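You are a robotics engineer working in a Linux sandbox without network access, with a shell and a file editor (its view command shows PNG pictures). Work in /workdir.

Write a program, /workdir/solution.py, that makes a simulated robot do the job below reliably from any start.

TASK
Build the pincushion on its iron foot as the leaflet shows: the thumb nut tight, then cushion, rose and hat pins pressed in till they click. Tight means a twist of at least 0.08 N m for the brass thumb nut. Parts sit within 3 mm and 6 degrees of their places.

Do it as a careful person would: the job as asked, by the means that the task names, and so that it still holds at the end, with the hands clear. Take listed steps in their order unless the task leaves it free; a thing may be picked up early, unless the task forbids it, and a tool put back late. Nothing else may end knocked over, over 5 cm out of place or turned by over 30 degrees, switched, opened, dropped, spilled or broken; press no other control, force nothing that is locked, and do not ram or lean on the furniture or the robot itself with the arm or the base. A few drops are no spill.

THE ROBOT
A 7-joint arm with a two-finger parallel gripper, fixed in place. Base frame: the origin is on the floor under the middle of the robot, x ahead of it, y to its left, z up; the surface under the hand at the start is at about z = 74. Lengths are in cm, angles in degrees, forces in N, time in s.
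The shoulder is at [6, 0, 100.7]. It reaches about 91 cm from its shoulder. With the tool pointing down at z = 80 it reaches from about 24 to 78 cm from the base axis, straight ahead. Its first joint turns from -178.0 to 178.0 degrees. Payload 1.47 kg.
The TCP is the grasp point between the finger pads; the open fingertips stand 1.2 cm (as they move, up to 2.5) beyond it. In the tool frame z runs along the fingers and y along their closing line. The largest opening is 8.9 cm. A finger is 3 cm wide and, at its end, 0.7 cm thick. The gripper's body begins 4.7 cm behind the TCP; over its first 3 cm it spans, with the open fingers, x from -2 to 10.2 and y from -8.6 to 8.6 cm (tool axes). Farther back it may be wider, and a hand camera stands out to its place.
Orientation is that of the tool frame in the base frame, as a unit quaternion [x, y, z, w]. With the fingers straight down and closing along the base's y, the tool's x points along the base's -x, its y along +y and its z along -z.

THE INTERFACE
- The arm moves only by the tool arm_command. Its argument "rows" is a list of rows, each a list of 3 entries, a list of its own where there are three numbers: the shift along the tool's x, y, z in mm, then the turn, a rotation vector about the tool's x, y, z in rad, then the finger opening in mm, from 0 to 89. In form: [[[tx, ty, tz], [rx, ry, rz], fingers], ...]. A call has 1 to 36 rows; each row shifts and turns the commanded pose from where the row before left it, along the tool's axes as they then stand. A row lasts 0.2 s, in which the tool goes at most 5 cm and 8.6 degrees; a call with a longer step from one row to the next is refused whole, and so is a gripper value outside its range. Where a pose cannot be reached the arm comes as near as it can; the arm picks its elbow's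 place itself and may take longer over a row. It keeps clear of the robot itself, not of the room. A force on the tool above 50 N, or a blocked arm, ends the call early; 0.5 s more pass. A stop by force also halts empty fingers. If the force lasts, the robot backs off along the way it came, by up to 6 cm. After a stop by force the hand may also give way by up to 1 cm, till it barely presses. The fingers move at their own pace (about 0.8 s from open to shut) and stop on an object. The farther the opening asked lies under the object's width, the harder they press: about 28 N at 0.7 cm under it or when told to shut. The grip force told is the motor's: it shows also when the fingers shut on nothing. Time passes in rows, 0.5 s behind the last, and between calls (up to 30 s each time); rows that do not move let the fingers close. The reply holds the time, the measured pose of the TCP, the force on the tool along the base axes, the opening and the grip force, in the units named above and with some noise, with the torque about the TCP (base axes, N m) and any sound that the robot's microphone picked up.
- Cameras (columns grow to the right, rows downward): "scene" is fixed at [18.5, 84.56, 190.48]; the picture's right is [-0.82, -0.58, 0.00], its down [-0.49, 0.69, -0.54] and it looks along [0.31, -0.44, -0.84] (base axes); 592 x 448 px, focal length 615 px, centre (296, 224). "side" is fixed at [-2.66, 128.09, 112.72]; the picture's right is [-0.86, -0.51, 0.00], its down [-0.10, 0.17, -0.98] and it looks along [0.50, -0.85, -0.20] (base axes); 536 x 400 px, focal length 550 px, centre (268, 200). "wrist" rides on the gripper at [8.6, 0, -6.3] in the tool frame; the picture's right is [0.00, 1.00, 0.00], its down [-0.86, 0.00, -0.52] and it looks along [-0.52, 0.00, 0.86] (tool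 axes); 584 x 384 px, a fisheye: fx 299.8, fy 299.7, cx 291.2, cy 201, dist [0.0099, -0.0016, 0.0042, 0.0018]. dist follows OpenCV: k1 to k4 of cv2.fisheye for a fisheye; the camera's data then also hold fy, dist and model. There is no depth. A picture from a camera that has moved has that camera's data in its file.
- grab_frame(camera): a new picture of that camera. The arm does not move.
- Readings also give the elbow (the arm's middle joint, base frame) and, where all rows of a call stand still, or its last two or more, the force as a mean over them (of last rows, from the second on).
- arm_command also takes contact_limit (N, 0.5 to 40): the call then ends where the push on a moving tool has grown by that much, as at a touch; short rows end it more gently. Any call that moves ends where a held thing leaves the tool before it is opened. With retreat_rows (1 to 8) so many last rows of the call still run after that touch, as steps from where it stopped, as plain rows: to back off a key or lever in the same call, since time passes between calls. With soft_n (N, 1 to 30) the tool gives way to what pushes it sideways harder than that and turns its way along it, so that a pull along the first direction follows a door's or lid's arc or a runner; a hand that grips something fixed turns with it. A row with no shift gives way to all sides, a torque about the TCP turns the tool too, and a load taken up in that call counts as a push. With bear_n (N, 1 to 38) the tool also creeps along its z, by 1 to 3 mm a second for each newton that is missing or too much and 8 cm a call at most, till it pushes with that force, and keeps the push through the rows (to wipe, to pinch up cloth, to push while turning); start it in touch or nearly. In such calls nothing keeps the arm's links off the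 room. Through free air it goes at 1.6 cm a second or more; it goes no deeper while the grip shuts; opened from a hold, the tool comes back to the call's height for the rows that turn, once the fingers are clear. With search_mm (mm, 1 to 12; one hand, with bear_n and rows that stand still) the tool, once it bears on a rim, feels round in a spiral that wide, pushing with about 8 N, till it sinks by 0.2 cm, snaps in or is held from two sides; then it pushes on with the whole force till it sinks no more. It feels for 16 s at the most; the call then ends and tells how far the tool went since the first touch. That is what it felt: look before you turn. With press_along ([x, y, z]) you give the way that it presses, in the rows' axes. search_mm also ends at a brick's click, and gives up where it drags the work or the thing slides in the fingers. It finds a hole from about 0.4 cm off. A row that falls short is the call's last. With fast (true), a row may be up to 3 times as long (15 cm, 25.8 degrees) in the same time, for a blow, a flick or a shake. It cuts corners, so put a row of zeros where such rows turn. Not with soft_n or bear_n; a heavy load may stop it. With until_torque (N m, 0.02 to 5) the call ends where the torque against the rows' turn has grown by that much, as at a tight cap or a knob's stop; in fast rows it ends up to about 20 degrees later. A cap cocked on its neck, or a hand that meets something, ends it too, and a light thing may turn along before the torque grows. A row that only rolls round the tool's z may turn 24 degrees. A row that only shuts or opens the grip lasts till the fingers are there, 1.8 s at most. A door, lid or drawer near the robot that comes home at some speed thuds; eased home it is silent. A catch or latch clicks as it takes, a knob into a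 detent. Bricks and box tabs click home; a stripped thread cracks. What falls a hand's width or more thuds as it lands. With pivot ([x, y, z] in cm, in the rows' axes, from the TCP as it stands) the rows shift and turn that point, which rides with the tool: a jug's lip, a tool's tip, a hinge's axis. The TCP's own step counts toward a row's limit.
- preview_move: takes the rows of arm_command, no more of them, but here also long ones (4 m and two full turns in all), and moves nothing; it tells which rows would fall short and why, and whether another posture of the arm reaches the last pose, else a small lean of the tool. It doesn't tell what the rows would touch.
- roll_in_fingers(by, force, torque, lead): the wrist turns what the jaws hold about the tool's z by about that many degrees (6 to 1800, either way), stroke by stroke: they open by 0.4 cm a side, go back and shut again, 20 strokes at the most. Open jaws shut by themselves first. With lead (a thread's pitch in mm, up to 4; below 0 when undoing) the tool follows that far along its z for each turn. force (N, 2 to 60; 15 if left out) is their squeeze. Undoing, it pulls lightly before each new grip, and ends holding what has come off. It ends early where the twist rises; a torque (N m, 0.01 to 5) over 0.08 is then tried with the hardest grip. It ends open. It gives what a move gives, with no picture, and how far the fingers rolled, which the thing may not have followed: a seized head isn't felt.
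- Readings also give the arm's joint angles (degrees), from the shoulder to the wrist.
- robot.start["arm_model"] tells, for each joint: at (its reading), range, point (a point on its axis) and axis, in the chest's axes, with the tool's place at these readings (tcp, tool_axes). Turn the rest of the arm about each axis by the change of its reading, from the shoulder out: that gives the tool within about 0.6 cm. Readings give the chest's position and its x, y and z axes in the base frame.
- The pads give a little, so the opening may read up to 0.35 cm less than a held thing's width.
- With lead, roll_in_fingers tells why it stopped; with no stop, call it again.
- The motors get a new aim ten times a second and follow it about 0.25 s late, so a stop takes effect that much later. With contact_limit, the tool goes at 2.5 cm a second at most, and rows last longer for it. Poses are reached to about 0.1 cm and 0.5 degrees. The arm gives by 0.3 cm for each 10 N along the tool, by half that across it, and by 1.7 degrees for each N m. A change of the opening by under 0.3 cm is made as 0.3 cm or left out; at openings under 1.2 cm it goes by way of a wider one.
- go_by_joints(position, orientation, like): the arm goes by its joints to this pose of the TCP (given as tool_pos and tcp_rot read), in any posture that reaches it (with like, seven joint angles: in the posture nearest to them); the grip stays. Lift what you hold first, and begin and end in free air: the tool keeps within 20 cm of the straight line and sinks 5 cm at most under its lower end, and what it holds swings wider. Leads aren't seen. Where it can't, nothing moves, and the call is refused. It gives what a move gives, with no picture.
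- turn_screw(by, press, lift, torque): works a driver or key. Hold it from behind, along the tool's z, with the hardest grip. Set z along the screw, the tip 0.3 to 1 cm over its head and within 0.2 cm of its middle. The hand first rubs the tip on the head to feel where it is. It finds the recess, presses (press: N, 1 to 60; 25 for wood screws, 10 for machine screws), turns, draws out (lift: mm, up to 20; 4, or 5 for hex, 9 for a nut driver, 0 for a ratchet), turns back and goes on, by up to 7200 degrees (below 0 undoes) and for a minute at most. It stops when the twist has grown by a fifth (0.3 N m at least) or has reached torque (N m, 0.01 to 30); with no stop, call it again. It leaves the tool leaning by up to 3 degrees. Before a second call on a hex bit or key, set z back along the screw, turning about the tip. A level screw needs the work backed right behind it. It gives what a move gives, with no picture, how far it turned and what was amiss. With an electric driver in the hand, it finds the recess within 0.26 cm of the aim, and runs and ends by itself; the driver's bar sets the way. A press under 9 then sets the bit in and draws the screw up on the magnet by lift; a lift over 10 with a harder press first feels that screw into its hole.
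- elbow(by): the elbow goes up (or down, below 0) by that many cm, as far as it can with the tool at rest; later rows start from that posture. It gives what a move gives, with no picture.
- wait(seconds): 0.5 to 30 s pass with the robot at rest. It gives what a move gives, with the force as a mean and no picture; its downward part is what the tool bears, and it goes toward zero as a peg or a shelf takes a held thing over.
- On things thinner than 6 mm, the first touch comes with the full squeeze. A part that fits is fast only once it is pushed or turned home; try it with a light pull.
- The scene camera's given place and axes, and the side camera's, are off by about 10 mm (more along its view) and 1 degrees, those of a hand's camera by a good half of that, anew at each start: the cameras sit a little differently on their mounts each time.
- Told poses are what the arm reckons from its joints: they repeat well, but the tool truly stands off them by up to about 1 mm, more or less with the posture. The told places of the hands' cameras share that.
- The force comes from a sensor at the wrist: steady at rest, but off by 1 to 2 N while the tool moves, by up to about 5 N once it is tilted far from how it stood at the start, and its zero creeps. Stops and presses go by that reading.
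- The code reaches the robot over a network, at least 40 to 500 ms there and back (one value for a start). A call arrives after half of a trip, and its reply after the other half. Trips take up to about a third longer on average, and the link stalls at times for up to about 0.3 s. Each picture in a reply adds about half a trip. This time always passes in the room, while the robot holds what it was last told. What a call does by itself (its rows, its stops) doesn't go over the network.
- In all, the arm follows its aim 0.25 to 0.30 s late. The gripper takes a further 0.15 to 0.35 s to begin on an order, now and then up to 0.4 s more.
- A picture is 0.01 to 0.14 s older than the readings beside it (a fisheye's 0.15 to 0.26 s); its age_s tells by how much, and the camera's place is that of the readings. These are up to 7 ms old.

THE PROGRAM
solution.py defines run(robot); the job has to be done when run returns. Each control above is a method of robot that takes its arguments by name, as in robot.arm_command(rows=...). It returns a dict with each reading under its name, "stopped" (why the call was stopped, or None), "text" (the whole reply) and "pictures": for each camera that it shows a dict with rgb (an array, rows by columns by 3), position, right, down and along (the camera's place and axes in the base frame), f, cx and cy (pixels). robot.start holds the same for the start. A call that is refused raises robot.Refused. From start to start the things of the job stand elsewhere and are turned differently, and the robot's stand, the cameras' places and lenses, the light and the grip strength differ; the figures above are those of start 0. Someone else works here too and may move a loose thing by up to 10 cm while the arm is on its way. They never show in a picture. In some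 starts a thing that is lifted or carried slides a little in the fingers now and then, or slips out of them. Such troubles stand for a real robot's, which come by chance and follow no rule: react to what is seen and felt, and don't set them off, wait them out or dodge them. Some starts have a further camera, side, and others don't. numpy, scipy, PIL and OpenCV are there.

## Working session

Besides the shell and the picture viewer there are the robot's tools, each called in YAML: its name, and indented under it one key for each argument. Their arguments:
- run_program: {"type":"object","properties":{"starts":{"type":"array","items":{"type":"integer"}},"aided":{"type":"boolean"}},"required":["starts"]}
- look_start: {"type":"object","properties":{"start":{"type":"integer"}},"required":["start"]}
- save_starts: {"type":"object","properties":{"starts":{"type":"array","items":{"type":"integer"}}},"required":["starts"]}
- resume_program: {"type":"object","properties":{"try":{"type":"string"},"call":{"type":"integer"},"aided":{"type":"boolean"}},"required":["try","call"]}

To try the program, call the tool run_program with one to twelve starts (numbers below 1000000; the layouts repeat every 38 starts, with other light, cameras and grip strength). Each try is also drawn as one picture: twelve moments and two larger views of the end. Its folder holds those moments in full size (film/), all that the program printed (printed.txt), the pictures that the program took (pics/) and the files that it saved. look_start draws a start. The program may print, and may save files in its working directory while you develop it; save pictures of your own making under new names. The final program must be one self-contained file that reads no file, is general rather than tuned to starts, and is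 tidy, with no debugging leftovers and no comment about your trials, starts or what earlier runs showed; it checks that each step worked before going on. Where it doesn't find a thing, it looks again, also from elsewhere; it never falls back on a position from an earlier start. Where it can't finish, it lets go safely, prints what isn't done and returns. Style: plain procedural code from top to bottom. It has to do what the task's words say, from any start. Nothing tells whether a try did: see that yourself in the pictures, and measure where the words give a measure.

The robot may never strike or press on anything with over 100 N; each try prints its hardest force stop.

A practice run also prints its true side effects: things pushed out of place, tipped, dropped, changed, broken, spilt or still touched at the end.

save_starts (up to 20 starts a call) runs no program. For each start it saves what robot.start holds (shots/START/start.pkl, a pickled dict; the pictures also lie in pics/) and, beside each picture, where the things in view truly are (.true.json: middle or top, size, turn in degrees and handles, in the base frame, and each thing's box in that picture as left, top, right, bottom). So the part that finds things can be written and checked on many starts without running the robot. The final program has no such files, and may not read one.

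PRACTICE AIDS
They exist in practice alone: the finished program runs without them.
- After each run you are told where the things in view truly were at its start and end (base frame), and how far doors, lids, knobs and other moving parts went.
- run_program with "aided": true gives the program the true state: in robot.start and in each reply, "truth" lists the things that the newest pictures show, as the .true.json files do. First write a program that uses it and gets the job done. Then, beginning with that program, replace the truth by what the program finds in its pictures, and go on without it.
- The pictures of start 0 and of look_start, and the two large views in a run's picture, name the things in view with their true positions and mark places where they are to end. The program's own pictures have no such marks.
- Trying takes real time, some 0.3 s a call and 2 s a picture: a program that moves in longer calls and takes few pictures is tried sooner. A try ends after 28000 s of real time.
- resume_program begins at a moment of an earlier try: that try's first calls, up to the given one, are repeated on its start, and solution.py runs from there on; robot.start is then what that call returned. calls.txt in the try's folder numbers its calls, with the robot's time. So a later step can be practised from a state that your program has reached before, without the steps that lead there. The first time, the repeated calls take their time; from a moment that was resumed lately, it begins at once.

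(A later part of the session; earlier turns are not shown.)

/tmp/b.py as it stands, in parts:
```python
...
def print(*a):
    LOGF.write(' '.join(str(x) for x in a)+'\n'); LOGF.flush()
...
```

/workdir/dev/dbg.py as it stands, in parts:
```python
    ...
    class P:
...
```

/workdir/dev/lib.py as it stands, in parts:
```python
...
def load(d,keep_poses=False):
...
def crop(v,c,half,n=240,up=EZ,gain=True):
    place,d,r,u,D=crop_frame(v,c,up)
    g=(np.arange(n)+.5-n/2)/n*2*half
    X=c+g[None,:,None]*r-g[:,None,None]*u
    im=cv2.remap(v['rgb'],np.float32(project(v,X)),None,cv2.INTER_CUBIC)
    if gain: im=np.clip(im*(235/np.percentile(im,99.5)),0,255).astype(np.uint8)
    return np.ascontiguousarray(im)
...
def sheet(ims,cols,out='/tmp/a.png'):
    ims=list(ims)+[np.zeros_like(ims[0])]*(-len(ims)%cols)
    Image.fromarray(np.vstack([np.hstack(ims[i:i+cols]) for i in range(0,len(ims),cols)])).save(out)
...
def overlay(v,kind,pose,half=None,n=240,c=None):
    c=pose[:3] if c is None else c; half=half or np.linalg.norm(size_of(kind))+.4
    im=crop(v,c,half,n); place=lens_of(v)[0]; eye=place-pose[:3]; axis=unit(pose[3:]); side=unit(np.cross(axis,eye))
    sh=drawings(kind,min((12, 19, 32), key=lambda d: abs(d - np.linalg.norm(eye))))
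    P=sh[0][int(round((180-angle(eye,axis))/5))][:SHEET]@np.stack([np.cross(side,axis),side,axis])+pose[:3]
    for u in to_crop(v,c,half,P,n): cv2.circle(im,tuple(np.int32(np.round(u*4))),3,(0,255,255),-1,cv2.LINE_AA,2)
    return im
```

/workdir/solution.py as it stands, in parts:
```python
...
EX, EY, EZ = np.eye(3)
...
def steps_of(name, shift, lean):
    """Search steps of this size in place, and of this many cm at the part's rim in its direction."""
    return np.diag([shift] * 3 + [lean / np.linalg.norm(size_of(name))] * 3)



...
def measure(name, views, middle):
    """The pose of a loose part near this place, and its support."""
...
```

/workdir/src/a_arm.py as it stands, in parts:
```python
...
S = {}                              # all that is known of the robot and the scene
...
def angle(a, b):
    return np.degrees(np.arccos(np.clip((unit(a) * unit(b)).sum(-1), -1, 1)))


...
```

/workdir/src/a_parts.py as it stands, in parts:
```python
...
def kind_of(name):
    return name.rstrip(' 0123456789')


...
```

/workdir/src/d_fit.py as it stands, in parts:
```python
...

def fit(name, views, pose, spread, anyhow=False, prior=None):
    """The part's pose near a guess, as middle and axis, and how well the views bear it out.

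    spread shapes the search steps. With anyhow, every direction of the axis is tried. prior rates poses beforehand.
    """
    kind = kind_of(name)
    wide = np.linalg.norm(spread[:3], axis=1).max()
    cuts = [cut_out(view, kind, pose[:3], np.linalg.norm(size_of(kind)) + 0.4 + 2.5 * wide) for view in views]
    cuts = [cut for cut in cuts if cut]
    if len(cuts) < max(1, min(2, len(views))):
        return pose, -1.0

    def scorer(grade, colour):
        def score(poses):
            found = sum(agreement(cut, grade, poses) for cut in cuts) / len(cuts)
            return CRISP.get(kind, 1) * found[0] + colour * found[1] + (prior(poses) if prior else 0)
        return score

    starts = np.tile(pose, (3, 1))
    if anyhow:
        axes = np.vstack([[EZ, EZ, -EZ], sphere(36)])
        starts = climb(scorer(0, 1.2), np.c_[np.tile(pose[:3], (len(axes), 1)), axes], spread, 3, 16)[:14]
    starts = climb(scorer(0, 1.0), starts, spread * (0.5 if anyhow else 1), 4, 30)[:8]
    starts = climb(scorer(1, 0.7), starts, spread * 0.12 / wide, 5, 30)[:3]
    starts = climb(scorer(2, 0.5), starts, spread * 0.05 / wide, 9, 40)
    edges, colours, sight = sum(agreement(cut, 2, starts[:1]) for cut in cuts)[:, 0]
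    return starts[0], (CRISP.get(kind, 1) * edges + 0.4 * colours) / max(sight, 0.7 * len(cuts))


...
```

```bash
cd /workdir && for s in 7 18 21; do echo == $s; grep -v -E 'poke|travel True|> |close_on|let_go|plan_grasp|line_up|< pick_up.*True|< secure.*True|< mount|contact_limit|slide_down|do_step|survey' runs/017_start$s/dbg.txt | cut -c1-190 | sed 's/cpu[0-9.]* //; s/^ *//' | head -48; done
```

```text
== 7
< take_stock t49 None cushion[67.07 -4.94 77.  ] lace bobbin[58.   53.41 76.19] tart tin[65.43 11.   75.7 ] green bobbin[53.62 31.39 76.59] thumb nut[71.64  2.9  76.13] pearl colla
< learn_work_place t49 True 
< find t97 True ([58.04 53.34 76.19], [0. 0. 1.]) err [-0.06 -0.06 -0.01] true [58.1, 53.4, 76.2] tilt 0 yaw -152.0
fit [13] shift [-0.01 -0.01 -0.04] turn 0.0 support 0.70 / 0.42 before: err [-0.06 -0.06 -0.01] 
fit [14] shift [ 0.    0.07 -0.12] turn 0.7 support 0.75 / 0.42 before: err [-0.14 -0.2  -0.02] 
fit [14] shift [0.02 0.02 0.01] turn 0.0 support 0.77 / 0.42 before: err [-0.13 -0.13 -0.14] 
< see_grip t119 None grip ([-0.3  -0.    3.53], [ 0.17  0.   -0.98]) w 4.56 tilt 0.2 err [-0.08 -0.17 -0.13] true [59.6, 23.1, 92.4] tilt 1 yaw -172.0
< feed_in t126 True 
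fit [15, 16, 17] shift [ 0.07 -0.05 -0.06] turn 0.0 support 0.59 / 0.42 before: err [-0.07  0.02 -0.01] 
< see_on_stack t166 ([59.5  22.97 80.23], (view, view, view)) seat[ 0.07 -0.05 -0.06] err [ 0.   -0.03 -0.07] true [59.5, 23.0, 80.3] tilt 0 yaw -172.0
< find t185 True ([54.24 36.76 75.7 ], [0. 0. 1.]) err [-0.06 -0.04 -0.  ] true [54.3, 36.8, 75.7] tilt 0 yaw 85.0
fit [22] shift [ 0.06 -0.04 -0.01] turn 0.0 support 0.72 / 0.4 before: err [-0.06 -0.04 -0.  ] 
fit [23] shift [-0.06  0.03 -0.18] turn 1.0 support 0.45 / 0.4 before: err [-0.08 -0.2  -0.03] 
fit [23] shift [0.05 0.02 0.05] turn 0.0 support 0.44 / 0.4 before: err [-0.13 -0.17 -0.21] 
< see_grip t208 None grip ([ 0.02 -0.    2.17], [ 0.  0. -1.]) w 2.96 tilt 0.0 err [-0.06 -0.19 -0.16] true [59.5, 23.0, 90.8] tilt 0 yaw 55.0
< feed_in t219 True 
fit [24, 25, 26] shift [ 0.02 -0.09 -0.01] turn 0.0 support 0.40 / 0.4 before: err [-0.04  0.   -0.  ] 
< see_on_stack t249 ([59.48 22.91 83.08], (view, view, view)) seat[ 0.02 -0.09 -0.01] err [-0.02 -0.09 -0.02] true [59.5, 23.0, 83.1] tilt 0 yaw 55.0
< find t271 True ([53.64 31.34 76.59], [0. 0. 1.]) err [-0.06 -0.06 -0.01] true [53.7, 31.4, 76.6] tilt 0 yaw -127.0
fit [31] shift [ 0.03 -0.01 -0.09] turn 0.0 support 0.93 / 0.32 before: err [-0.06 -0.06 -0.01] 
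fit [32] shift [-0.06 -0.05 -0.1 ] turn 0.9 support 0.73 / 0.32 before: err [ 0.04 -0.13 -0.09] 
fit [32] shift [-0.01  0.02  0.01] turn 0.0 support 0.68 / 0.32 before: err [-0.02 -0.18 -0.2 ] 
< see_grip t292 None grip ([-0.04 -0.    2.06], [-0.  0. -1.]) w 3.4 tilt 0.2 err [ 0.03 -0.17 -0.19] true [59.4, 23.0, 91.6] tilt 0 yaw -142.0
fit [33] shift [-0.05  0.02  0.  ] turn 1.1 support 0.69 / 0.32 before: err [-0.01 -0.18 -0.22] 
fit [33] shift [0.   0.02 0.01] turn 0.0 support 0.65 / 0.32 before: err [-0.07 -0.16 -0.21] 
< see_grip t294 None grip ([-0.04 -0.    2.05], [-0.  0. -1.]) w 3.4 tilt 0.4 err [-0.01 -0.18 -0.21] true [59.5, 23.0, 91.8] tilt 1 yaw -156.0
fit [34] shift [-0.04  0.03  0.02] turn 0.8 support 0.76 / 0.32 before: err [-0.06 -0.25 -0.15] 
fit [34] shift [0.01 0.01 0.  ] turn 0.0 support 0.74 / 0.32 before: err [-0.1  -0.21 -0.13] 
< see_grip t297 None grip ([-0.03 -0.    2.03], [-0.  0. -1.]) w 3.4 tilt 0.3 err [-0.06 -0.24 -0.13] true [59.5, 23.1, 91.7] tilt 1 yaw -171.0
fit [35] shift [-0.03  0.03 -0.  ] turn 0.9 support 0.76 / 0.32 before: err [-0.09 -0.23 -0.13] 
fit [35] shift [-0.    0.01 -0.01] turn 0.0 support 0.73 / 0.32 before: err [-0.12 -0.2  -0.13] 
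< see_grip t299 None grip ([-0.04 -0.    2.05], [-0.  0. -1.]) w 3.4 tilt 0.5 err [-0.1  -0.24 -0.14] true [59.5, 23.0, 91.7] tilt 1 yaw 173.0
< feed_in t311 True 
fit [36, 37, 38] shift [-0.05 -0.02 -0.04] turn 0.0 support 0.63 / 0.32 before: err [-0.03 -0.04 -0.01] 
< see_on_stack t356 ([59.42 22.94 85.14], (view, view, view)) seat[-0.05 -0.02 -0.04] err [-0.08 -0.06 -0.06] true [59.5, 23.0, 85.2] tilt 0 yaw 174.0
< find t373 True ([65.46 10.95 75.7 ], [0. 0. 1.]) err [-0.04 -0.05 -0.  ] true [65.5, 11.0, 75.7] tilt 0 yaw -90.0
fit [43] shift [ 0.01 -0.02 -0.  ] turn 0.0 support 0.94 / 0.55 before: err [-0.04 -0.05 -0.  ] 
fit [44] shift [-0.53 -0.29 -0.82] turn 0.8 support 0.67 / 0.55 before: err [ 0.01 -0.11  0.01] 
fit [44] shift [-0.55 -0.38 -0.05] turn 0.0 support 0.59 / 0.55 before: err [-0.52 -0.4  -0.8 ] 
< see_grip t396 None grip ([-1.27  0.    2.58], [-0.  0. -1.]) w 5.76 tilt 0.2 err [-1.1  -0.74 -0.85] true [59.5, 22.9, 90.6] tilt 1 yaw -71.0
fit [45] shift [-0.33 -0.27 -0.5 ] turn 5.0 support 0.61 / 0.55 before: err [-1.1  -0.79 -0.8 ] 
< see_grip t398 None grip ([-1.69  0.    3.08], [ 0.09  0.   -1.  ]) w 5.76 tilt 4.9 err [-1.46 -1.   -1.3 ] true [60.5, 23.6, 91.5] tilt 1 yaw -70.0
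fit [46] shift [-0.33 -0.07 -0.33] turn 2.9 support 0.53 / 0.55 before: err [-1.31 -0.98 -1.44] 
< see_grip t400 None grip ([-2.04 -0.    3.38], [ 0.14  0.   -0.99]) w 5.76 tilt 2.8 err [-1.59 -1.14 -1.77] true [60.8, 23.8, 92.1] tilt 5 yaw -70.0
< feed_in t406 True 
fit [47, 48, 49] shift [ 1.03  0.64 -3.48] turn 0.0 support -0.22 / 0.55 before: err [-7.25 -4.25 11.1 ] 
fit [47, 48, 49] shift [ 0.56  1.03 -3.5 ] turn 0.0 support -0.22 / 0.55 before: err [-7.25 -4.25 11.8 ] 
fit [47, 48, 49] shift [ 0.67  1.   -2.77] turn 0.0 support -0.28 / 0.55 before: err [-7.25 -4.25 12.5 ] 
== 18
< take_stock t48 None cushion[54.58 -3.97 77.  ] lace bobbin[67.36 34.77 77.29] tart tin[66.99 -4.57 75.7 ] green bobbin[71.93 19.55 76.59] thumb nut[ 65.6  -12.48  76.13] pearl co
< learn_work_place t48 True 
< find t94 True ([67.35 34.75 77.29], [0. 0. 1.]) err [ 0.05  0.05 -0.01] true [67.3, 34.7, 77.3] tilt 0 yaw -9.0
fit [13] shift [ 0.01 -0.01 -0.03] turn 0.0 support 0.82 / 0.42 before: err [ 0.05  0.05 -0.01] 
fit [14] shift [-0.08 -0.01  0.1 ] turn 0.2 support 0.86 / 0.42 before: err [ 0.19  0.02 -0.13] 
fit [14] shift [-0. -0. -0.] turn 0.0 support 0.85 / 0.42 before: err [ 0.11  0.01 -0.03] 
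< see_grip t118 None grip ([-0.08 -0.    3.45], [-0.  0. -1.]) w 4.36 tilt 0.4 err [ 0.11  0.   -0.04] true [59.5, 8.0, 92.4] tilt 0 yaw -22.0
< feed_in t154 True 
fit [15, 16, 17] shift [ 0.03  0.03 -0.05] turn 0.0 support 0.67 / 0.42 before: err [ 0.07  0.02 -0.01] 
< see_on_stack t189 ([59.6   8.05 80.23], (view, view, view)) seat[ 0.03  0.03 -0.05] err [ 0.1   0.05 -0.07] true [59.5, 8.0, 80.3] tilt 0 yaw -22.0
< find t207 True ([65.36 16.05 75.7 ], [0. 0. 1.]) err [ 0.06  0.05 -0.  ] true [65.3, 16.0, 75.7] tilt 0 yaw -133.0
fit [22] shift [0.05 0.05 0.08] turn 0.0 support 0.87 / 0.4 before: err [ 0.06  0.05 -0.  ] 
fit [23] shift [-0.13 -0.12 -0.12] turn 0.3 support 0.41 / 0.4 before: err [ 0.15  0.06 -0.  ] 
fit [23] shift [0.04 0.03 0.03] turn 0.0 support 0.40 / 0.4 before: err [ 0.03 -0.07 -0.12] 
< see_grip t230 None grip ([-0.13  0.    2.13], [-0.  0. -1.]) w 2.99 tilt 0.4 err [ 0.06 -0.04 -0.09] true [59.6, 8.1, 90.7] tilt 0 yaw -148.0
fit [24] shift [-0.02 -0.01 -0.01] turn 0.5 support 0.55 / 0.4 before: err [ 0.02 -0.05 -0.08] 
fit [24] shift [0.03 0.01 0.03] turn 0.0 support 0.51 / 0.4 before: err [ 0.   -0.06 -0.09] 
< see_grip t232 None grip ([-0.12  0.    2.11], [-0. -0. -1.]) w 2.99 tilt 0.2 err [ 0.03 -0.04 -0.06] true [59.8, 8.0, 90.8] tilt 0 yaw -164.0
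< feed_in t268 True 
fit [25, 26, 27] shift [ 0.04 -0.03 -0.04] turn 0.0 support 0.59 / 0.4 before: err [ 0.08  0.03 -0.  ] 
< see_on_stack t302 ([59.62  8.   83.05], (view, view, view)) seat[ 0.04 -0.03 -0.04] err [ 0.12 -0.   -0.05] true [59.5, 8.0, 83.1] tilt 0 yaw -163.0
< find t322 True ([71.88 19.54 76.59], [0. 0. 1.]) err [ 0.08  0.04 -0.01] true [71.8, 19.5, 76.6] tilt 0 yaw 3.0
fit [32] shift [ 0.02 -0.01 -0.05] turn 0.0 support 0.89 / 0.32 before: err [ 0.08  0.04 -0.01] 
fit [33] shift [-0.24 -0.03 -0.09] turn 2.0 support 0.81 / 0.32 before: err [ 0.23 -0.02 -0.01] 
fit [33] shift [ 0.01  0.02 -0.  ] turn 0.0 support 0.66 / 0.32 before: err [-0.   -0.05 -0.1 ] 
< see_grip t344 None grip ([-0.22 -0.    2.06], [ 0.  0. -1.]) w 3.41 tilt 0.2 err [ 0.02 -0.08 -0.1 ] true [59.6, 8.0, 91.6] tilt 1 yaw -22.0
< feed_in t381 True 
fit [34, 35, 36] shift [ 0.02  0.04 -0.06] turn 0.0 support 0.69 / 0.32 before: err [ 0.1   0.02 -0.01] 
< see_on_stack t411 ([59.62  8.05 85.13], (view, view, view)) seat[ 0.02  0.04 -0.06] err [ 0.12  0.05 -0.07] true [59.5, 8.0, 85.2] tilt 0 yaw -21.0
< find t430 True ([67.01 -4.55 75.7 ], [0. 0. 1.]) err [ 0.11  0.05 -0.  ] true [66.9, -4.6, 75.7] tilt 0 yaw -95.0
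fit [41] shift [ 0.04 -0.02  0.05] turn 0.0 support 1.00 / 0.55 before: err [ 0.11  0.05 -0.  ] 
fit [42] shift [-0.37 -0.09 -0.25] turn 1.8 support 0.78 / 0.55 before: err [0.2  0.01 0.04] tru
fit [42] shift [-1.28 -0.33 -0.76] turn 0.0 support 0.57 / 0.55 before: err [-0.16 -0.08 -0.21] 
< see_grip t451 None grip ([-1.69 -0.    2.73], [-0.  0. -1.]) w 5.83 tilt 0.4 err [-1.43 -0.44 -0.97] true [59.5, 8.0, 90.8] tilt 1 yaw -79.0
fit [43] shift [ 0.43  0.02 -0.19] turn 13.1 support 0.59 / 0.55 before: err [-1.44 -0.38 -0.94] 
< see_grip t453 None grip ([-1.26  0.    2.92], [ 0.23  0.   -0.97]) w 5.83 tilt 13.3 err [-1.03 -0.27 -1.13] true [61.2, 8.4, 91.6] tilt 0 yaw -80.0
fit [44] shift [-0.13 -0.11 -0.29] turn 3.3 support 0.64 / 0.55 before: err [-0.72 -0.27 -1.36] 
< see_grip t456 None grip ([-1.48  0.    3.17], [ 0.28  0.   -0.96]) w 5.83 tilt 3.1 err [-0.87 -0.31 -1.65] true [60.5, 8.3, 92.1] tilt 13 yaw -80.0
< feed_in t468 True 
fit [45, 46, 47] shift [ 0.85  0.77 -1.5 ] turn 0.0 support -0.30 / 0.55 before: err [-10.2   -0.07  11.6
fit [45, 46, 47] shift [ 0.74  0.86 -3.4 ] turn 0.0 support -0.25 / 0.55 before: err [-10.2   -0.07  12.3
fit [45, 46, 47] shift [ 0.81  0.78 -2.82] turn 0.0 support -0.30 / 0.55 before: err [-10.2   -0.07  13. 
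< see_on_stack t497 (None, (view, view, view)) err [-10.2   -0.07  11.6 ] true [69.8, 8.1, 75.7] tilt 180 yaw -108.0
< secure t497 False 
< take_stock t543 None cushion[54.59 -3.98 77.  ] tart tin[69.96  8.1  75.72] thumb nut[ 65.61 -12.49  76.13] rose[42.83 13.24 75.1 ] hat pin 1[ 54.07 -16.28  78.39] hat pin 2[ 54
< take_stock t624 None cushion[54.57 -3.98 77.  ] thumb nut[ 65.59 -12.49  76.13] rose[42.88 13.24 75.1 ] hat pin 1[ 54.06 -16.29  78.41] hat pin 2[ 54.04 -11.46  78.41]
< take_stock t678 None cushion[54.59 -3.97 77.  ] thumb nut[ 65.6  -12.49  76.13] rose[42.9  13.24 75.1 ] hat pin 1[ 54.08 -16.29  78.4 ] hat pin 2[ 54.07 -11.47  78.4 ]
< take_stock t734 None cushion[54.57 -3.98 77.  ] thumb nut[ 65.61 -12.49  76.13] rose[42.89 13.25 75.1 ] hat pin 1[ 54.07 -16.29  78.39] hat pin 2[ 54.06 -11.47  78.4 ]
== 21
< take_stock t46 None cushion[ 62.62 -19.6   77.  ] lace bobbin[69.34 12.86 77.29] tart tin[65.62 -4.15 75.7 ] green bobbin[69.06  4.06 76.59] thumb nut[ 69.11 -12.66  76.13] pearl
< learn_work_place t46 True 
< find t87 True ([69.3  12.9  77.29], [0. 0. 1.]) err [ 0.1  -0.1  -0.01] true [69.2, 13.0, 77.3] tilt 0 yaw -83.0
fit [13] shift [ 0.03 -0.05 -0.02] turn 0.0 support 0.80 / 0.42 before: err [ 0.1  -0.1  -0.01] 
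fit [14] shift [-0.15  0.02 -0.1 ] turn 0.4 support 0.83 / 0.42 before: err [ 0.23 -0.23  0.12] 
fit [14] shift [ 0.    0.   -0.01] turn 0.0 support 0.80 / 0.42 before: err [ 0.07 -0.2   0.02] 
< see_grip t109 None grip ([-0.15 -0.    3.65], [-0. -0. -1.]) w 4.54 tilt 0.4 err [ 0.07 -0.23  0.01] true [59.6, 8.0, 92.1] tilt 1 yaw -93.0
< feed_in t134 True 
fit [15, 16, 17] shift [ 0.04 -0.02 -0.09] turn 0.0 support 0.59 / 0.42 before: err [ 0.12 -0.14 -0.01] 
< see_on_stack t184 ([59.66  7.84 80.2 ], (view, view, view)) seat[ 0.04 -0.02 -0.09] err [ 0.16 -0.16 -0.1 ] true [59.5, 8.0, 80.3] tilt 0 yaw -93.0
< find t202 True ([64.03 28.9  75.7 ], [0. 0. 1.]) err [ 0.13 -0.1  -0.  ] true [63.9, 29.0, 75.7] tilt 0 yaw -176.0
fit [22] shift [ 0.09 -0.01  0.07] turn 0.0 support 0.80 / 0.4 before: err [ 0.13 -0.1  -0.  ] 
fit [23] shift [-0.21 -0.03 -0.22] turn 0.1 support 0.53 / 0.4 before: err [ 0.21 -0.17  0.11] 
fit [23] shift [-0.01 -0.   -0.01] turn 0.0 support 0.53 / 0.4 before: err [-0.01 -0.2  -0.11] 
< see_grip t223 None grip ([-0.22 -0.    2.27], [ 0. -0. -1.]) w 2.94 tilt 0.6 err [-0.01 -0.23 -0.11] true [59.6, 7.9, 90.6] tilt 1 yaw 168.0
< feed_in t258 True 
fit [24, 25, 26] shift [ 0.12  0.02 -0.06] turn 0.0 support 0.50 / 0.4 before: err [ 0.03 -0.15 -0.  ] 
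< see_on_stack t286 ([59.75  7.88 83.04], (view, view, view)) seat[ 0.12  0.02 -0.06] err [ 0.15 -0.12 -0.06] true [59.6, 8.0, 83.1] tilt 0 yaw 167.0
< find t303 True ([69.    4.13 76.59], [0. 0. 1.]) err [ 0.   -3.07 -0.01] true [69.0, 7.2, 76.6] tilt 0 yaw -120.0
fit [31] shift [ 0.17  2.95 -0.05] turn 0.0 support 0.52 / 0.32 before: err [ 0.   -3.07 -0.01] 
< pick_up t310 False 
< find t331 True ([69.15  7.12 76.59], [0. 0. 1.]) err [ 0.15 -0.08 -0.01] true [69.0, 7.2, 76.6] tilt 0 yaw -120.0
fit [36] shift [ 0.04 -0.07 -0.03] turn 0.0 support 0.85 / 0.32 before: err [ 0.15 -0.08 -0.01] 
fit [37] shift [-0.27 -0.04 -0.15] turn 1.3 support 0.83 / 0.32 before: err [ 0.3  -0.19  0.1 ] 
fit [37] shift [-0.    0.   -0.01] turn 0.0 support 0.75 / 0.32 before: err [ 0.02 -0.23 -0.05] 
< see_grip t351 None grip ([-0.28 -0.    2.13], [-0. -0. -1.]) w 3.55 tilt 0.1 err [ 0.03 -0.27 -0.06] true [59.5, 7.8, 91.5] tilt 0 yaw -115.0
< feed_in t387 True 
fit [38, 39, 40] shift [ 0.04  0.02 -0.08] turn 0.0 support 0.56 / 0.32 before: err [ 0.08 -0.14 -0.01] 
< see_on_stack t430 ([59.72  7.88 85.11], (view, view, view)) seat[ 0.04  0.02 -0.08] err [ 0.12 -0.12 -0.09] true [59.6, 8.0, 85.2] tilt 0 yaw -128.0
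< find t447 True ([65.66 -4.12 75.7 ], [0. 0. 1.]) err [ 0.16 -0.12 -0.  ] true [65.5, -4.0, 75.7] tilt 0 yaw -90.0
fit [45] shift [ 0.08 -0.07  0.11] turn 0.0 support 0.94 / 0.55 before: err [ 0.16 -0.12 -0.  ] 
fit [46] shift [-1.32 -0.35 -1.34] turn 14.1 support 0.61 / 0.55 before: err [ 0.4  -0.11  0.17] 
< see_grip t466 None grip ([-1.36 -0.    3.07], [ 0.24 -0.   -0.97]) w 5.89 tilt 14.4 err [-0.92 -0.47 -1.17] true [59.5, 7.9, 90.6] tilt 0 yaw -75.0
fit [47] shift [-0.38 -0.04 -0.34] turn 4.4 support 0.58 / 0.55 before: err [-0.62 -0.36 -1.52] 
< see_grip t468 None grip ([-1.81 -0.    3.3 ], [ 0.17 -0.   -0.99]) w 5.89 tilt 4.7 err [-0.99 -0.46 -1.86] true [60.5, 8.1, 92.2] tilt 15 yaw -75.0
< feed_in t474 True 
fit [48, 49, 50] shift [ 0.94  0.67 -1.38] turn 0.0 support -0.28 / 0.55 before: err [-9.8  -1.83 11.6 ] 
fit [48, 49, 50] shift [ 1.13  0.75 -2.48] turn 0.0 support -0.27 / 0.55 before: err [-9.8  -1.83 12.3 ] 
fit [48, 49, 50] shift [ 0.95  0.6  -2.82] turn 0.0 support -0.27 / 0.55 before: err [-9.8  -1.83 13.  ] 
< see_on_stack t501 (None, (view, view, view)) err [-9.8  -1.83 11.6 ] true [69.5, 9.7, 75.7] tilt 180 yaw -83.0
< secure t501 False 
< take_stock t544 None cushion[ 62.64 -19.62  77.  ] tart tin[69.65  9.55 75.73] thumb nut[ 69.14 -12.69  76.13] rose[43.76 20.18 75.1 ] hat pin 1[ 54.1  -16.44  78.43] hat pin 2[
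< take_stock t620 None cushion[ 62.66 -19.61  77.  ] thumb nut[ 69.17 -12.71  76.13] rose[43.75 20.17 75.1 ] hat pin 1[ 54.11 -16.46  78.41] hat pin 2[ 54.09 -11.64  78.41]
< take_stock t671 None cushion[ 62.66 -19.63  77.  ] thumb nut[ 69.14 -12.68  76.13] rose[43.73 20.21 75.1 ] hat pin 1[ 54.11 -16.47  78.42] hat pin 2[ 54.1  -11.65  78.42]
< take_stock t725 None cushion[ 62.66 -19.62  77.  ] thumb nut[ 69.17 -12.69  76.13] rose[43.77 20.18 75.1 ] hat pin 1[ 54.11 -16.44  78.42] hat pin 2[ 54.1  -11.65  78.39]
< take_stock t779 None cushion[ 62.66 -19.62  77.  ] thumb nut[ 69.15 -12.67  76.13] rose[43.75 20.18 75.1 ] hat pin 1[ 54.12 -16.46  78.4 ] hat pin 2[ 54.11 -11.64  78.37]
< find t779 False 
fit [100, 101, 102] shift [ 1.33 -0.07 -2.95] turn 0.0 support -0.31 / 0.55 before: err [-9.8  -1.83 11.6 ] 
```

```bash
cd /workdir && cat > dev/showgrip.py <<'E'
exec(open('/workdir/dev/lib.py').read())
ims=[]
for d in sys.argv[2:]:
    V=load(d); seen=set()
    for f in S['fits']:
        if f['tag'].startswith('see_grip') and f['name'] not in seen and any(k in f['name'] for k in sys.argv[1].split(',')):
            seen.add(f['name']); v=V[f['views'][0]]
            im=v['rgb'][110:384,150:440].copy(); im=np.clip(im*(235/np.percentile(im,99.5)),0,255).astype(np.uint8)
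            ims.append(im)
sheet(ims,4)
E
python3 dev/showgrip.py collar,tin,nut,cush runs/017_start{0,7,18,21}
```

```text
(no output)
```

View /tmp/a.png

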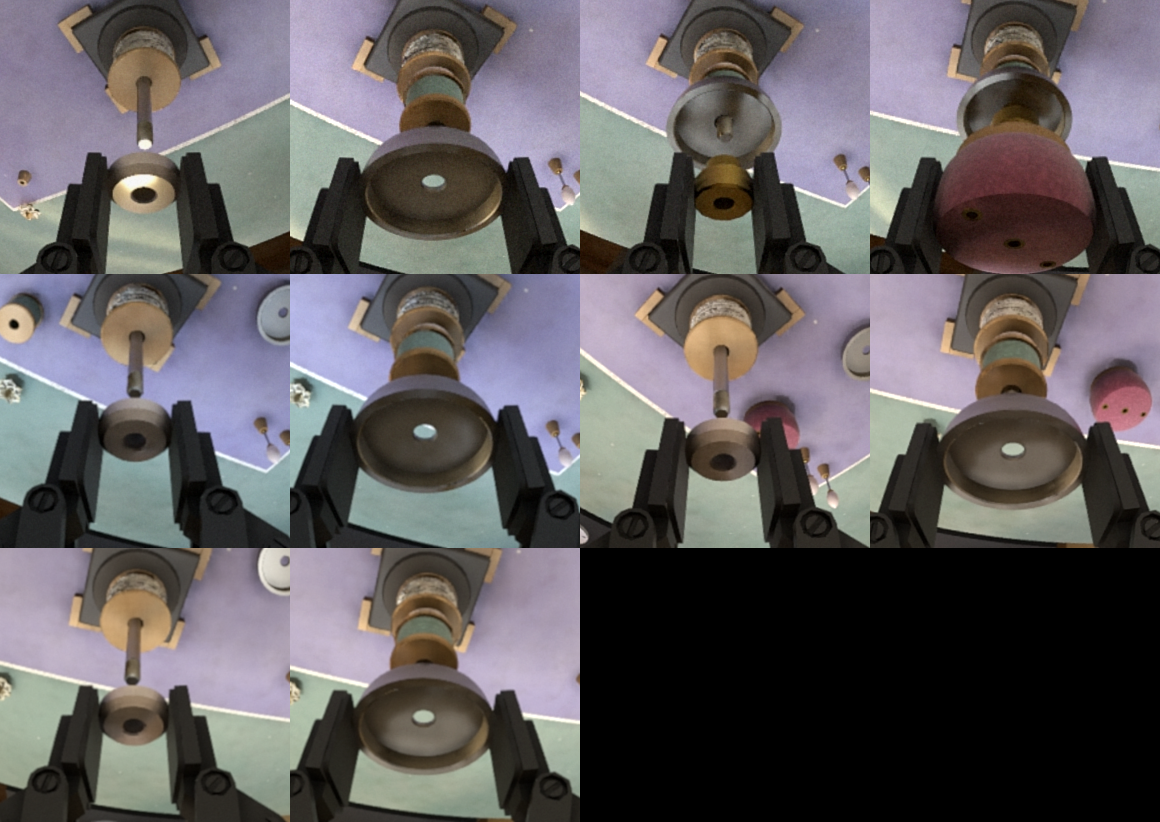

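```bash
cd /workdir && python3 - <<'E'
s=open('src/d_fit.py').read()
s=s.replace('''def fit(name, views, pose, spread, anyhow=False, prior=None):''','''def fit(name, views, pose, spread, anyhow=False, prior=None, tint=1.0):''')
s=s.replace('''prior rates poses beforehand.
''','''prior rates poses beforehand.
    tint is how much the part's colours count beside its edges.
''')
s=s.replace("found[0] + colour * found[1]","found[0] + tint * colour * found[1]")
open('src/d_fit.py','w').write(s)
E
cat > dev/evalgrip.py <<'E'
exec(open('/workdir/dev/lib.py').read())
from multiprocessing import Pool
cv2.setNumThreads(1)
TN={'lace bobbin':'lace bobbin','pearl collar':'pearl collar','green bobbin':'green ribbon bobbin','tart tin':'tart tin','thumb nut':'brass thumb nut','cushion':'velvet cushion','rose':'ivory paper rose','hat pin':'pearl hat pin'}
def one(name,v,pose,tint,k):
    p,R=v['p'],v['R']
    spread=np.pad(R.T*[[0.2],[0.05],[0.2]],(0,3)); spread[3,3:]=np.cross(R[:,1],pose[3:])*0.1
    def prior(x): return -k*(np.linalg.norm(x[:,:3]-pose[:3],axis=1)+angle(x[:,3:],pose[3:])/25)
    return fit(name,[v],pose,spread,prior=prior,tint=tint)
def job(d):
    V=load(d); out=[]; seen=set()
    for f in S['fits']:
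        if f['tag'].startswith('see_grip') and f['name'] not in seen:
            seen.add(f['name']); v=V[f['views'][0]]; name=f['name']; R=v['R']
            t=min([t for t in v['truth'] if t['name']==TN[kind_of(name)]],key=lambda t:np.linalg.norm(t['centre']-f['start'][:3]))
            line=f"{d[9:]:8}{name[:6]:7} true{(t['centre']-f['start'][:3])@R}"
            for tint,k in eval(sys.argv[1]):
                line+=' |'
                for off in (0,-0.5):
                    g,s=one(name,v,f['start']+np.r_[0,0,-off,0,0,0],tint,k)
                    e=(g[:3]-f['start'][:3])@R
                    line+=f" {e[0]:5.2f} {e[2]:5.2f} {angle(g[3:],f['start'][3:]):2.0f}"+(f" s{s:.2f};" if not off else '')
            out.append(line)
    return '\n'.join(out)
if __name__=='__main__':
    with Pool(2) as P:
        for r in P.map(job,sys.argv[2:]): print(r)
E
python3 dev/evalgrip.py '[(0,0.05),(0.2,0.05),(0.2,0.15)]' runs/017_start{0,7,18,21}
```

```text
start0  lace b  true[0.   0.16 0.03] | -0.03 -0.01  1 s0.81; -0.03 -0.01  1 | -0.03 -0.00  1 s0.81; -0.03 -0.00  1 | -0.03 -0.01  1 s0.81; -0.02 -0.02  1
start0  pearl   true[0.18 0.16 0.02] |  0.01  0.05  1 s0.54;  0.02  0.05  1 |  0.01  0.06  1 s0.54;  0.01  0.06  1 |  0.02  0.05  1 s0.54;  0.09  0.00  0
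start0  green   true[ 0.03  0.19 -0.04] | -0.07 -0.05  2 s0.86; -0.08 -0.05  2 | -0.07 -0.05  2 s0.86; -0.09 -0.04  2 | -0.07 -0.05  2 s0.86; -0.07 -0.06  2
start0  tart t  true[0.12 0.13 0.06] | -0.00  0.11  1 s0.79; -0.03  0.13  1 | -0.02  0.12  1 s0.79; -0.02  0.13  1 |  0.01  0.10  1 s0.79; -0.01  0.11  1
start0  thumb   true[ 0.06  0.14 -0.11] | -0.03 -0.06  2 s0.78;  0.04 -0.11  0 |  0.03 -0.10  0 s0.78;  0.03 -0.10  0 |  0.01 -0.08  0 s0.78;  0.06 -0.12  0
start0  cushio  true[0.18 0.15 0.01] |  0.10 -0.01  2 s0.67;  0.11 -0.03  2 |  0.10 -0.01  2 s0.67;  0.11 -0.02  2 |  0.10 -0.00  2 s0.67;  0.11 -0.02  2
start7  lace b  true[ 0.22 -0.1   0.02] |  0.03  0.11  1 s0.75;  0.04  0.11  1 |  0.02  0.12  1 s0.75;  0.03  0.11  1 |  0.05  0.11  0 s0.74;  0.04  0.11  0
start7  pearl   true[ 0.17 -0.14 -0.03] |  0.05  0.09  1 s0.47;  0.08  0.06  0 |  0.05  0.10  1 s0.47;  0.07  0.08  0 |  0.05  0.09  0 s0.47;  0.09  0.05  0
start7  green   true[ 0.11 -0.07 -0.09] | -0.04  0.07  1 s0.74; -0.03  0.07  1 | -0.04  0.07  1 s0.74; -0.03  0.07  1 | -0.02  0.06  1 s0.74; -0.02  0.06  1
start7  tart t  true[ 0.05 -0.1   0.01] | -0.17  0.17  1 s0.82; -0.19  0.19  1 | -0.18  0.18  1 s0.82; -0.19  0.19  1 | -0.15  0.15  1 s0.82; -0.15  0.15  1
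start18 lace b  true[-0.19 -0.03 -0.13] | -0.08 -0.10  0 s0.86; -0.07 -0.11  0 | -0.08 -0.10  0 s0.86; -0.08 -0.11  0 | -0.08 -0.10  0 s0.86; -0.07 -0.12  0
start18 pearl   true[-0.15 -0.07 -0.  ] | -0.13  0.08  0 s0.43; -0.16  0.10  0 | -0.13  0.08  0 s0.43; -0.13  0.08  0 | -0.09  0.04  0 s0.42; -0.10  0.05  0
start18 green   true[-0.22 -0.08 -0.  ] | -0.22  0.08  2 s0.81; -0.22  0.08  2 | -0.23  0.09  2 s0.81; -0.23  0.08  2 | -0.21  0.07  2 s0.81; -0.21  0.06  2
start18 tart t  true[-0.2  -0.05  0.04] | -0.32  0.20  2 s0.81; -0.25  0.13  1 | -0.32  0.20  2 s0.81; -0.24  0.13  1 | -0.21  0.10  1 s0.78; -0.21  0.10  1
start21 lace b  true[-0.23 -0.23  0.12] | -0.14  0.08  0 s0.83; -0.14  0.08  0 | -0.14  0.09  0 s0.83; -0.14  0.08  0 | -0.13  0.07  0 s0.83; -0.14  0.08  0
start21 pearl   true[-0.15 -0.22  0.11] | -0.14  0.15  0 s0.53; -0.15  0.16  0 | -0.15  0.16  0 s0.53; -0.16  0.16  0 | -0.10  0.11  1 s0.52; -0.12  0.13  0
start21 green   true[-0.24 -0.27  0.1 ] | -0.26  0.14  1 s0.82; -0.26  0.13  1 | -0.26  0.14  1 s0.83; -0.26  0.14  1 | -0.25  0.12  1 s0.82; -0.25  0.13  1
start21 tart t  true[-0.35 -0.21  0.17] | -0.33  0.19  1 s0.76; -0.34  0.20  1 | -0.34  0.20  1 s0.76; -0.35  0.21  1 | -0.31  0.17  1 s0.75; -0.31  0.17  1
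```

```bash
cd /workdir && ls -la --time-style=full-iso solution.py runs/017_start*/dbg.txt runs/017_start0/solution.py | cut -c30-; cat > /tmp/t.py <<'E'
exec(open('/workdir/dev/lib.py').read())
V=load('runs/017_start18'); S['done']=[]
W=[v for v in V if v['tag']=='find:tart tin'][4:8]
print([v['n'] for v in W])
c=np.array([69.85,8.1,75.7])
pose,s=measure('tart tin',W,c); print(pose,s)
for ax in (EZ,-EZ):
    g,s=fit('tart tin',W,np.r_[c,ax],steps_of('tart tin',.2,.2)); print(g,s)
sheet([crop(v,c,3.6,280) for v in W]+[overlay(v,'tart tin',g,3.6,280,c) for v in W],4)
E
python3 /tmp/t.py
```

```text
7 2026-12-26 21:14:31.778387899 +0000 runs/017_start0/dbg.txt
9 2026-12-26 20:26:07.062501227 +0000 runs/017_start0/solution.py
7 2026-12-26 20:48:18.718321550 +0000 runs/017_start18/dbg.txt
2 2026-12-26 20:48:39.990322447 +0000 runs/017_start21/dbg.txt
5 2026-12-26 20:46:50.118317813 +0000 runs/017_start7/dbg.txt
9 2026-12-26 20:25:04.202432956 +0000 solution.py
[57, 58, 59, 60]
[69.94  8.13 75.66 -0.02 -0.   -1.  ] 0.3990343858582144
[70.07  8.23 75.46  0.06  0.04  1.  ] 0.2835593753542989
[69.93  8.15 75.63 -0.02 -0.02 -1.  ] 0.419125501652806
```

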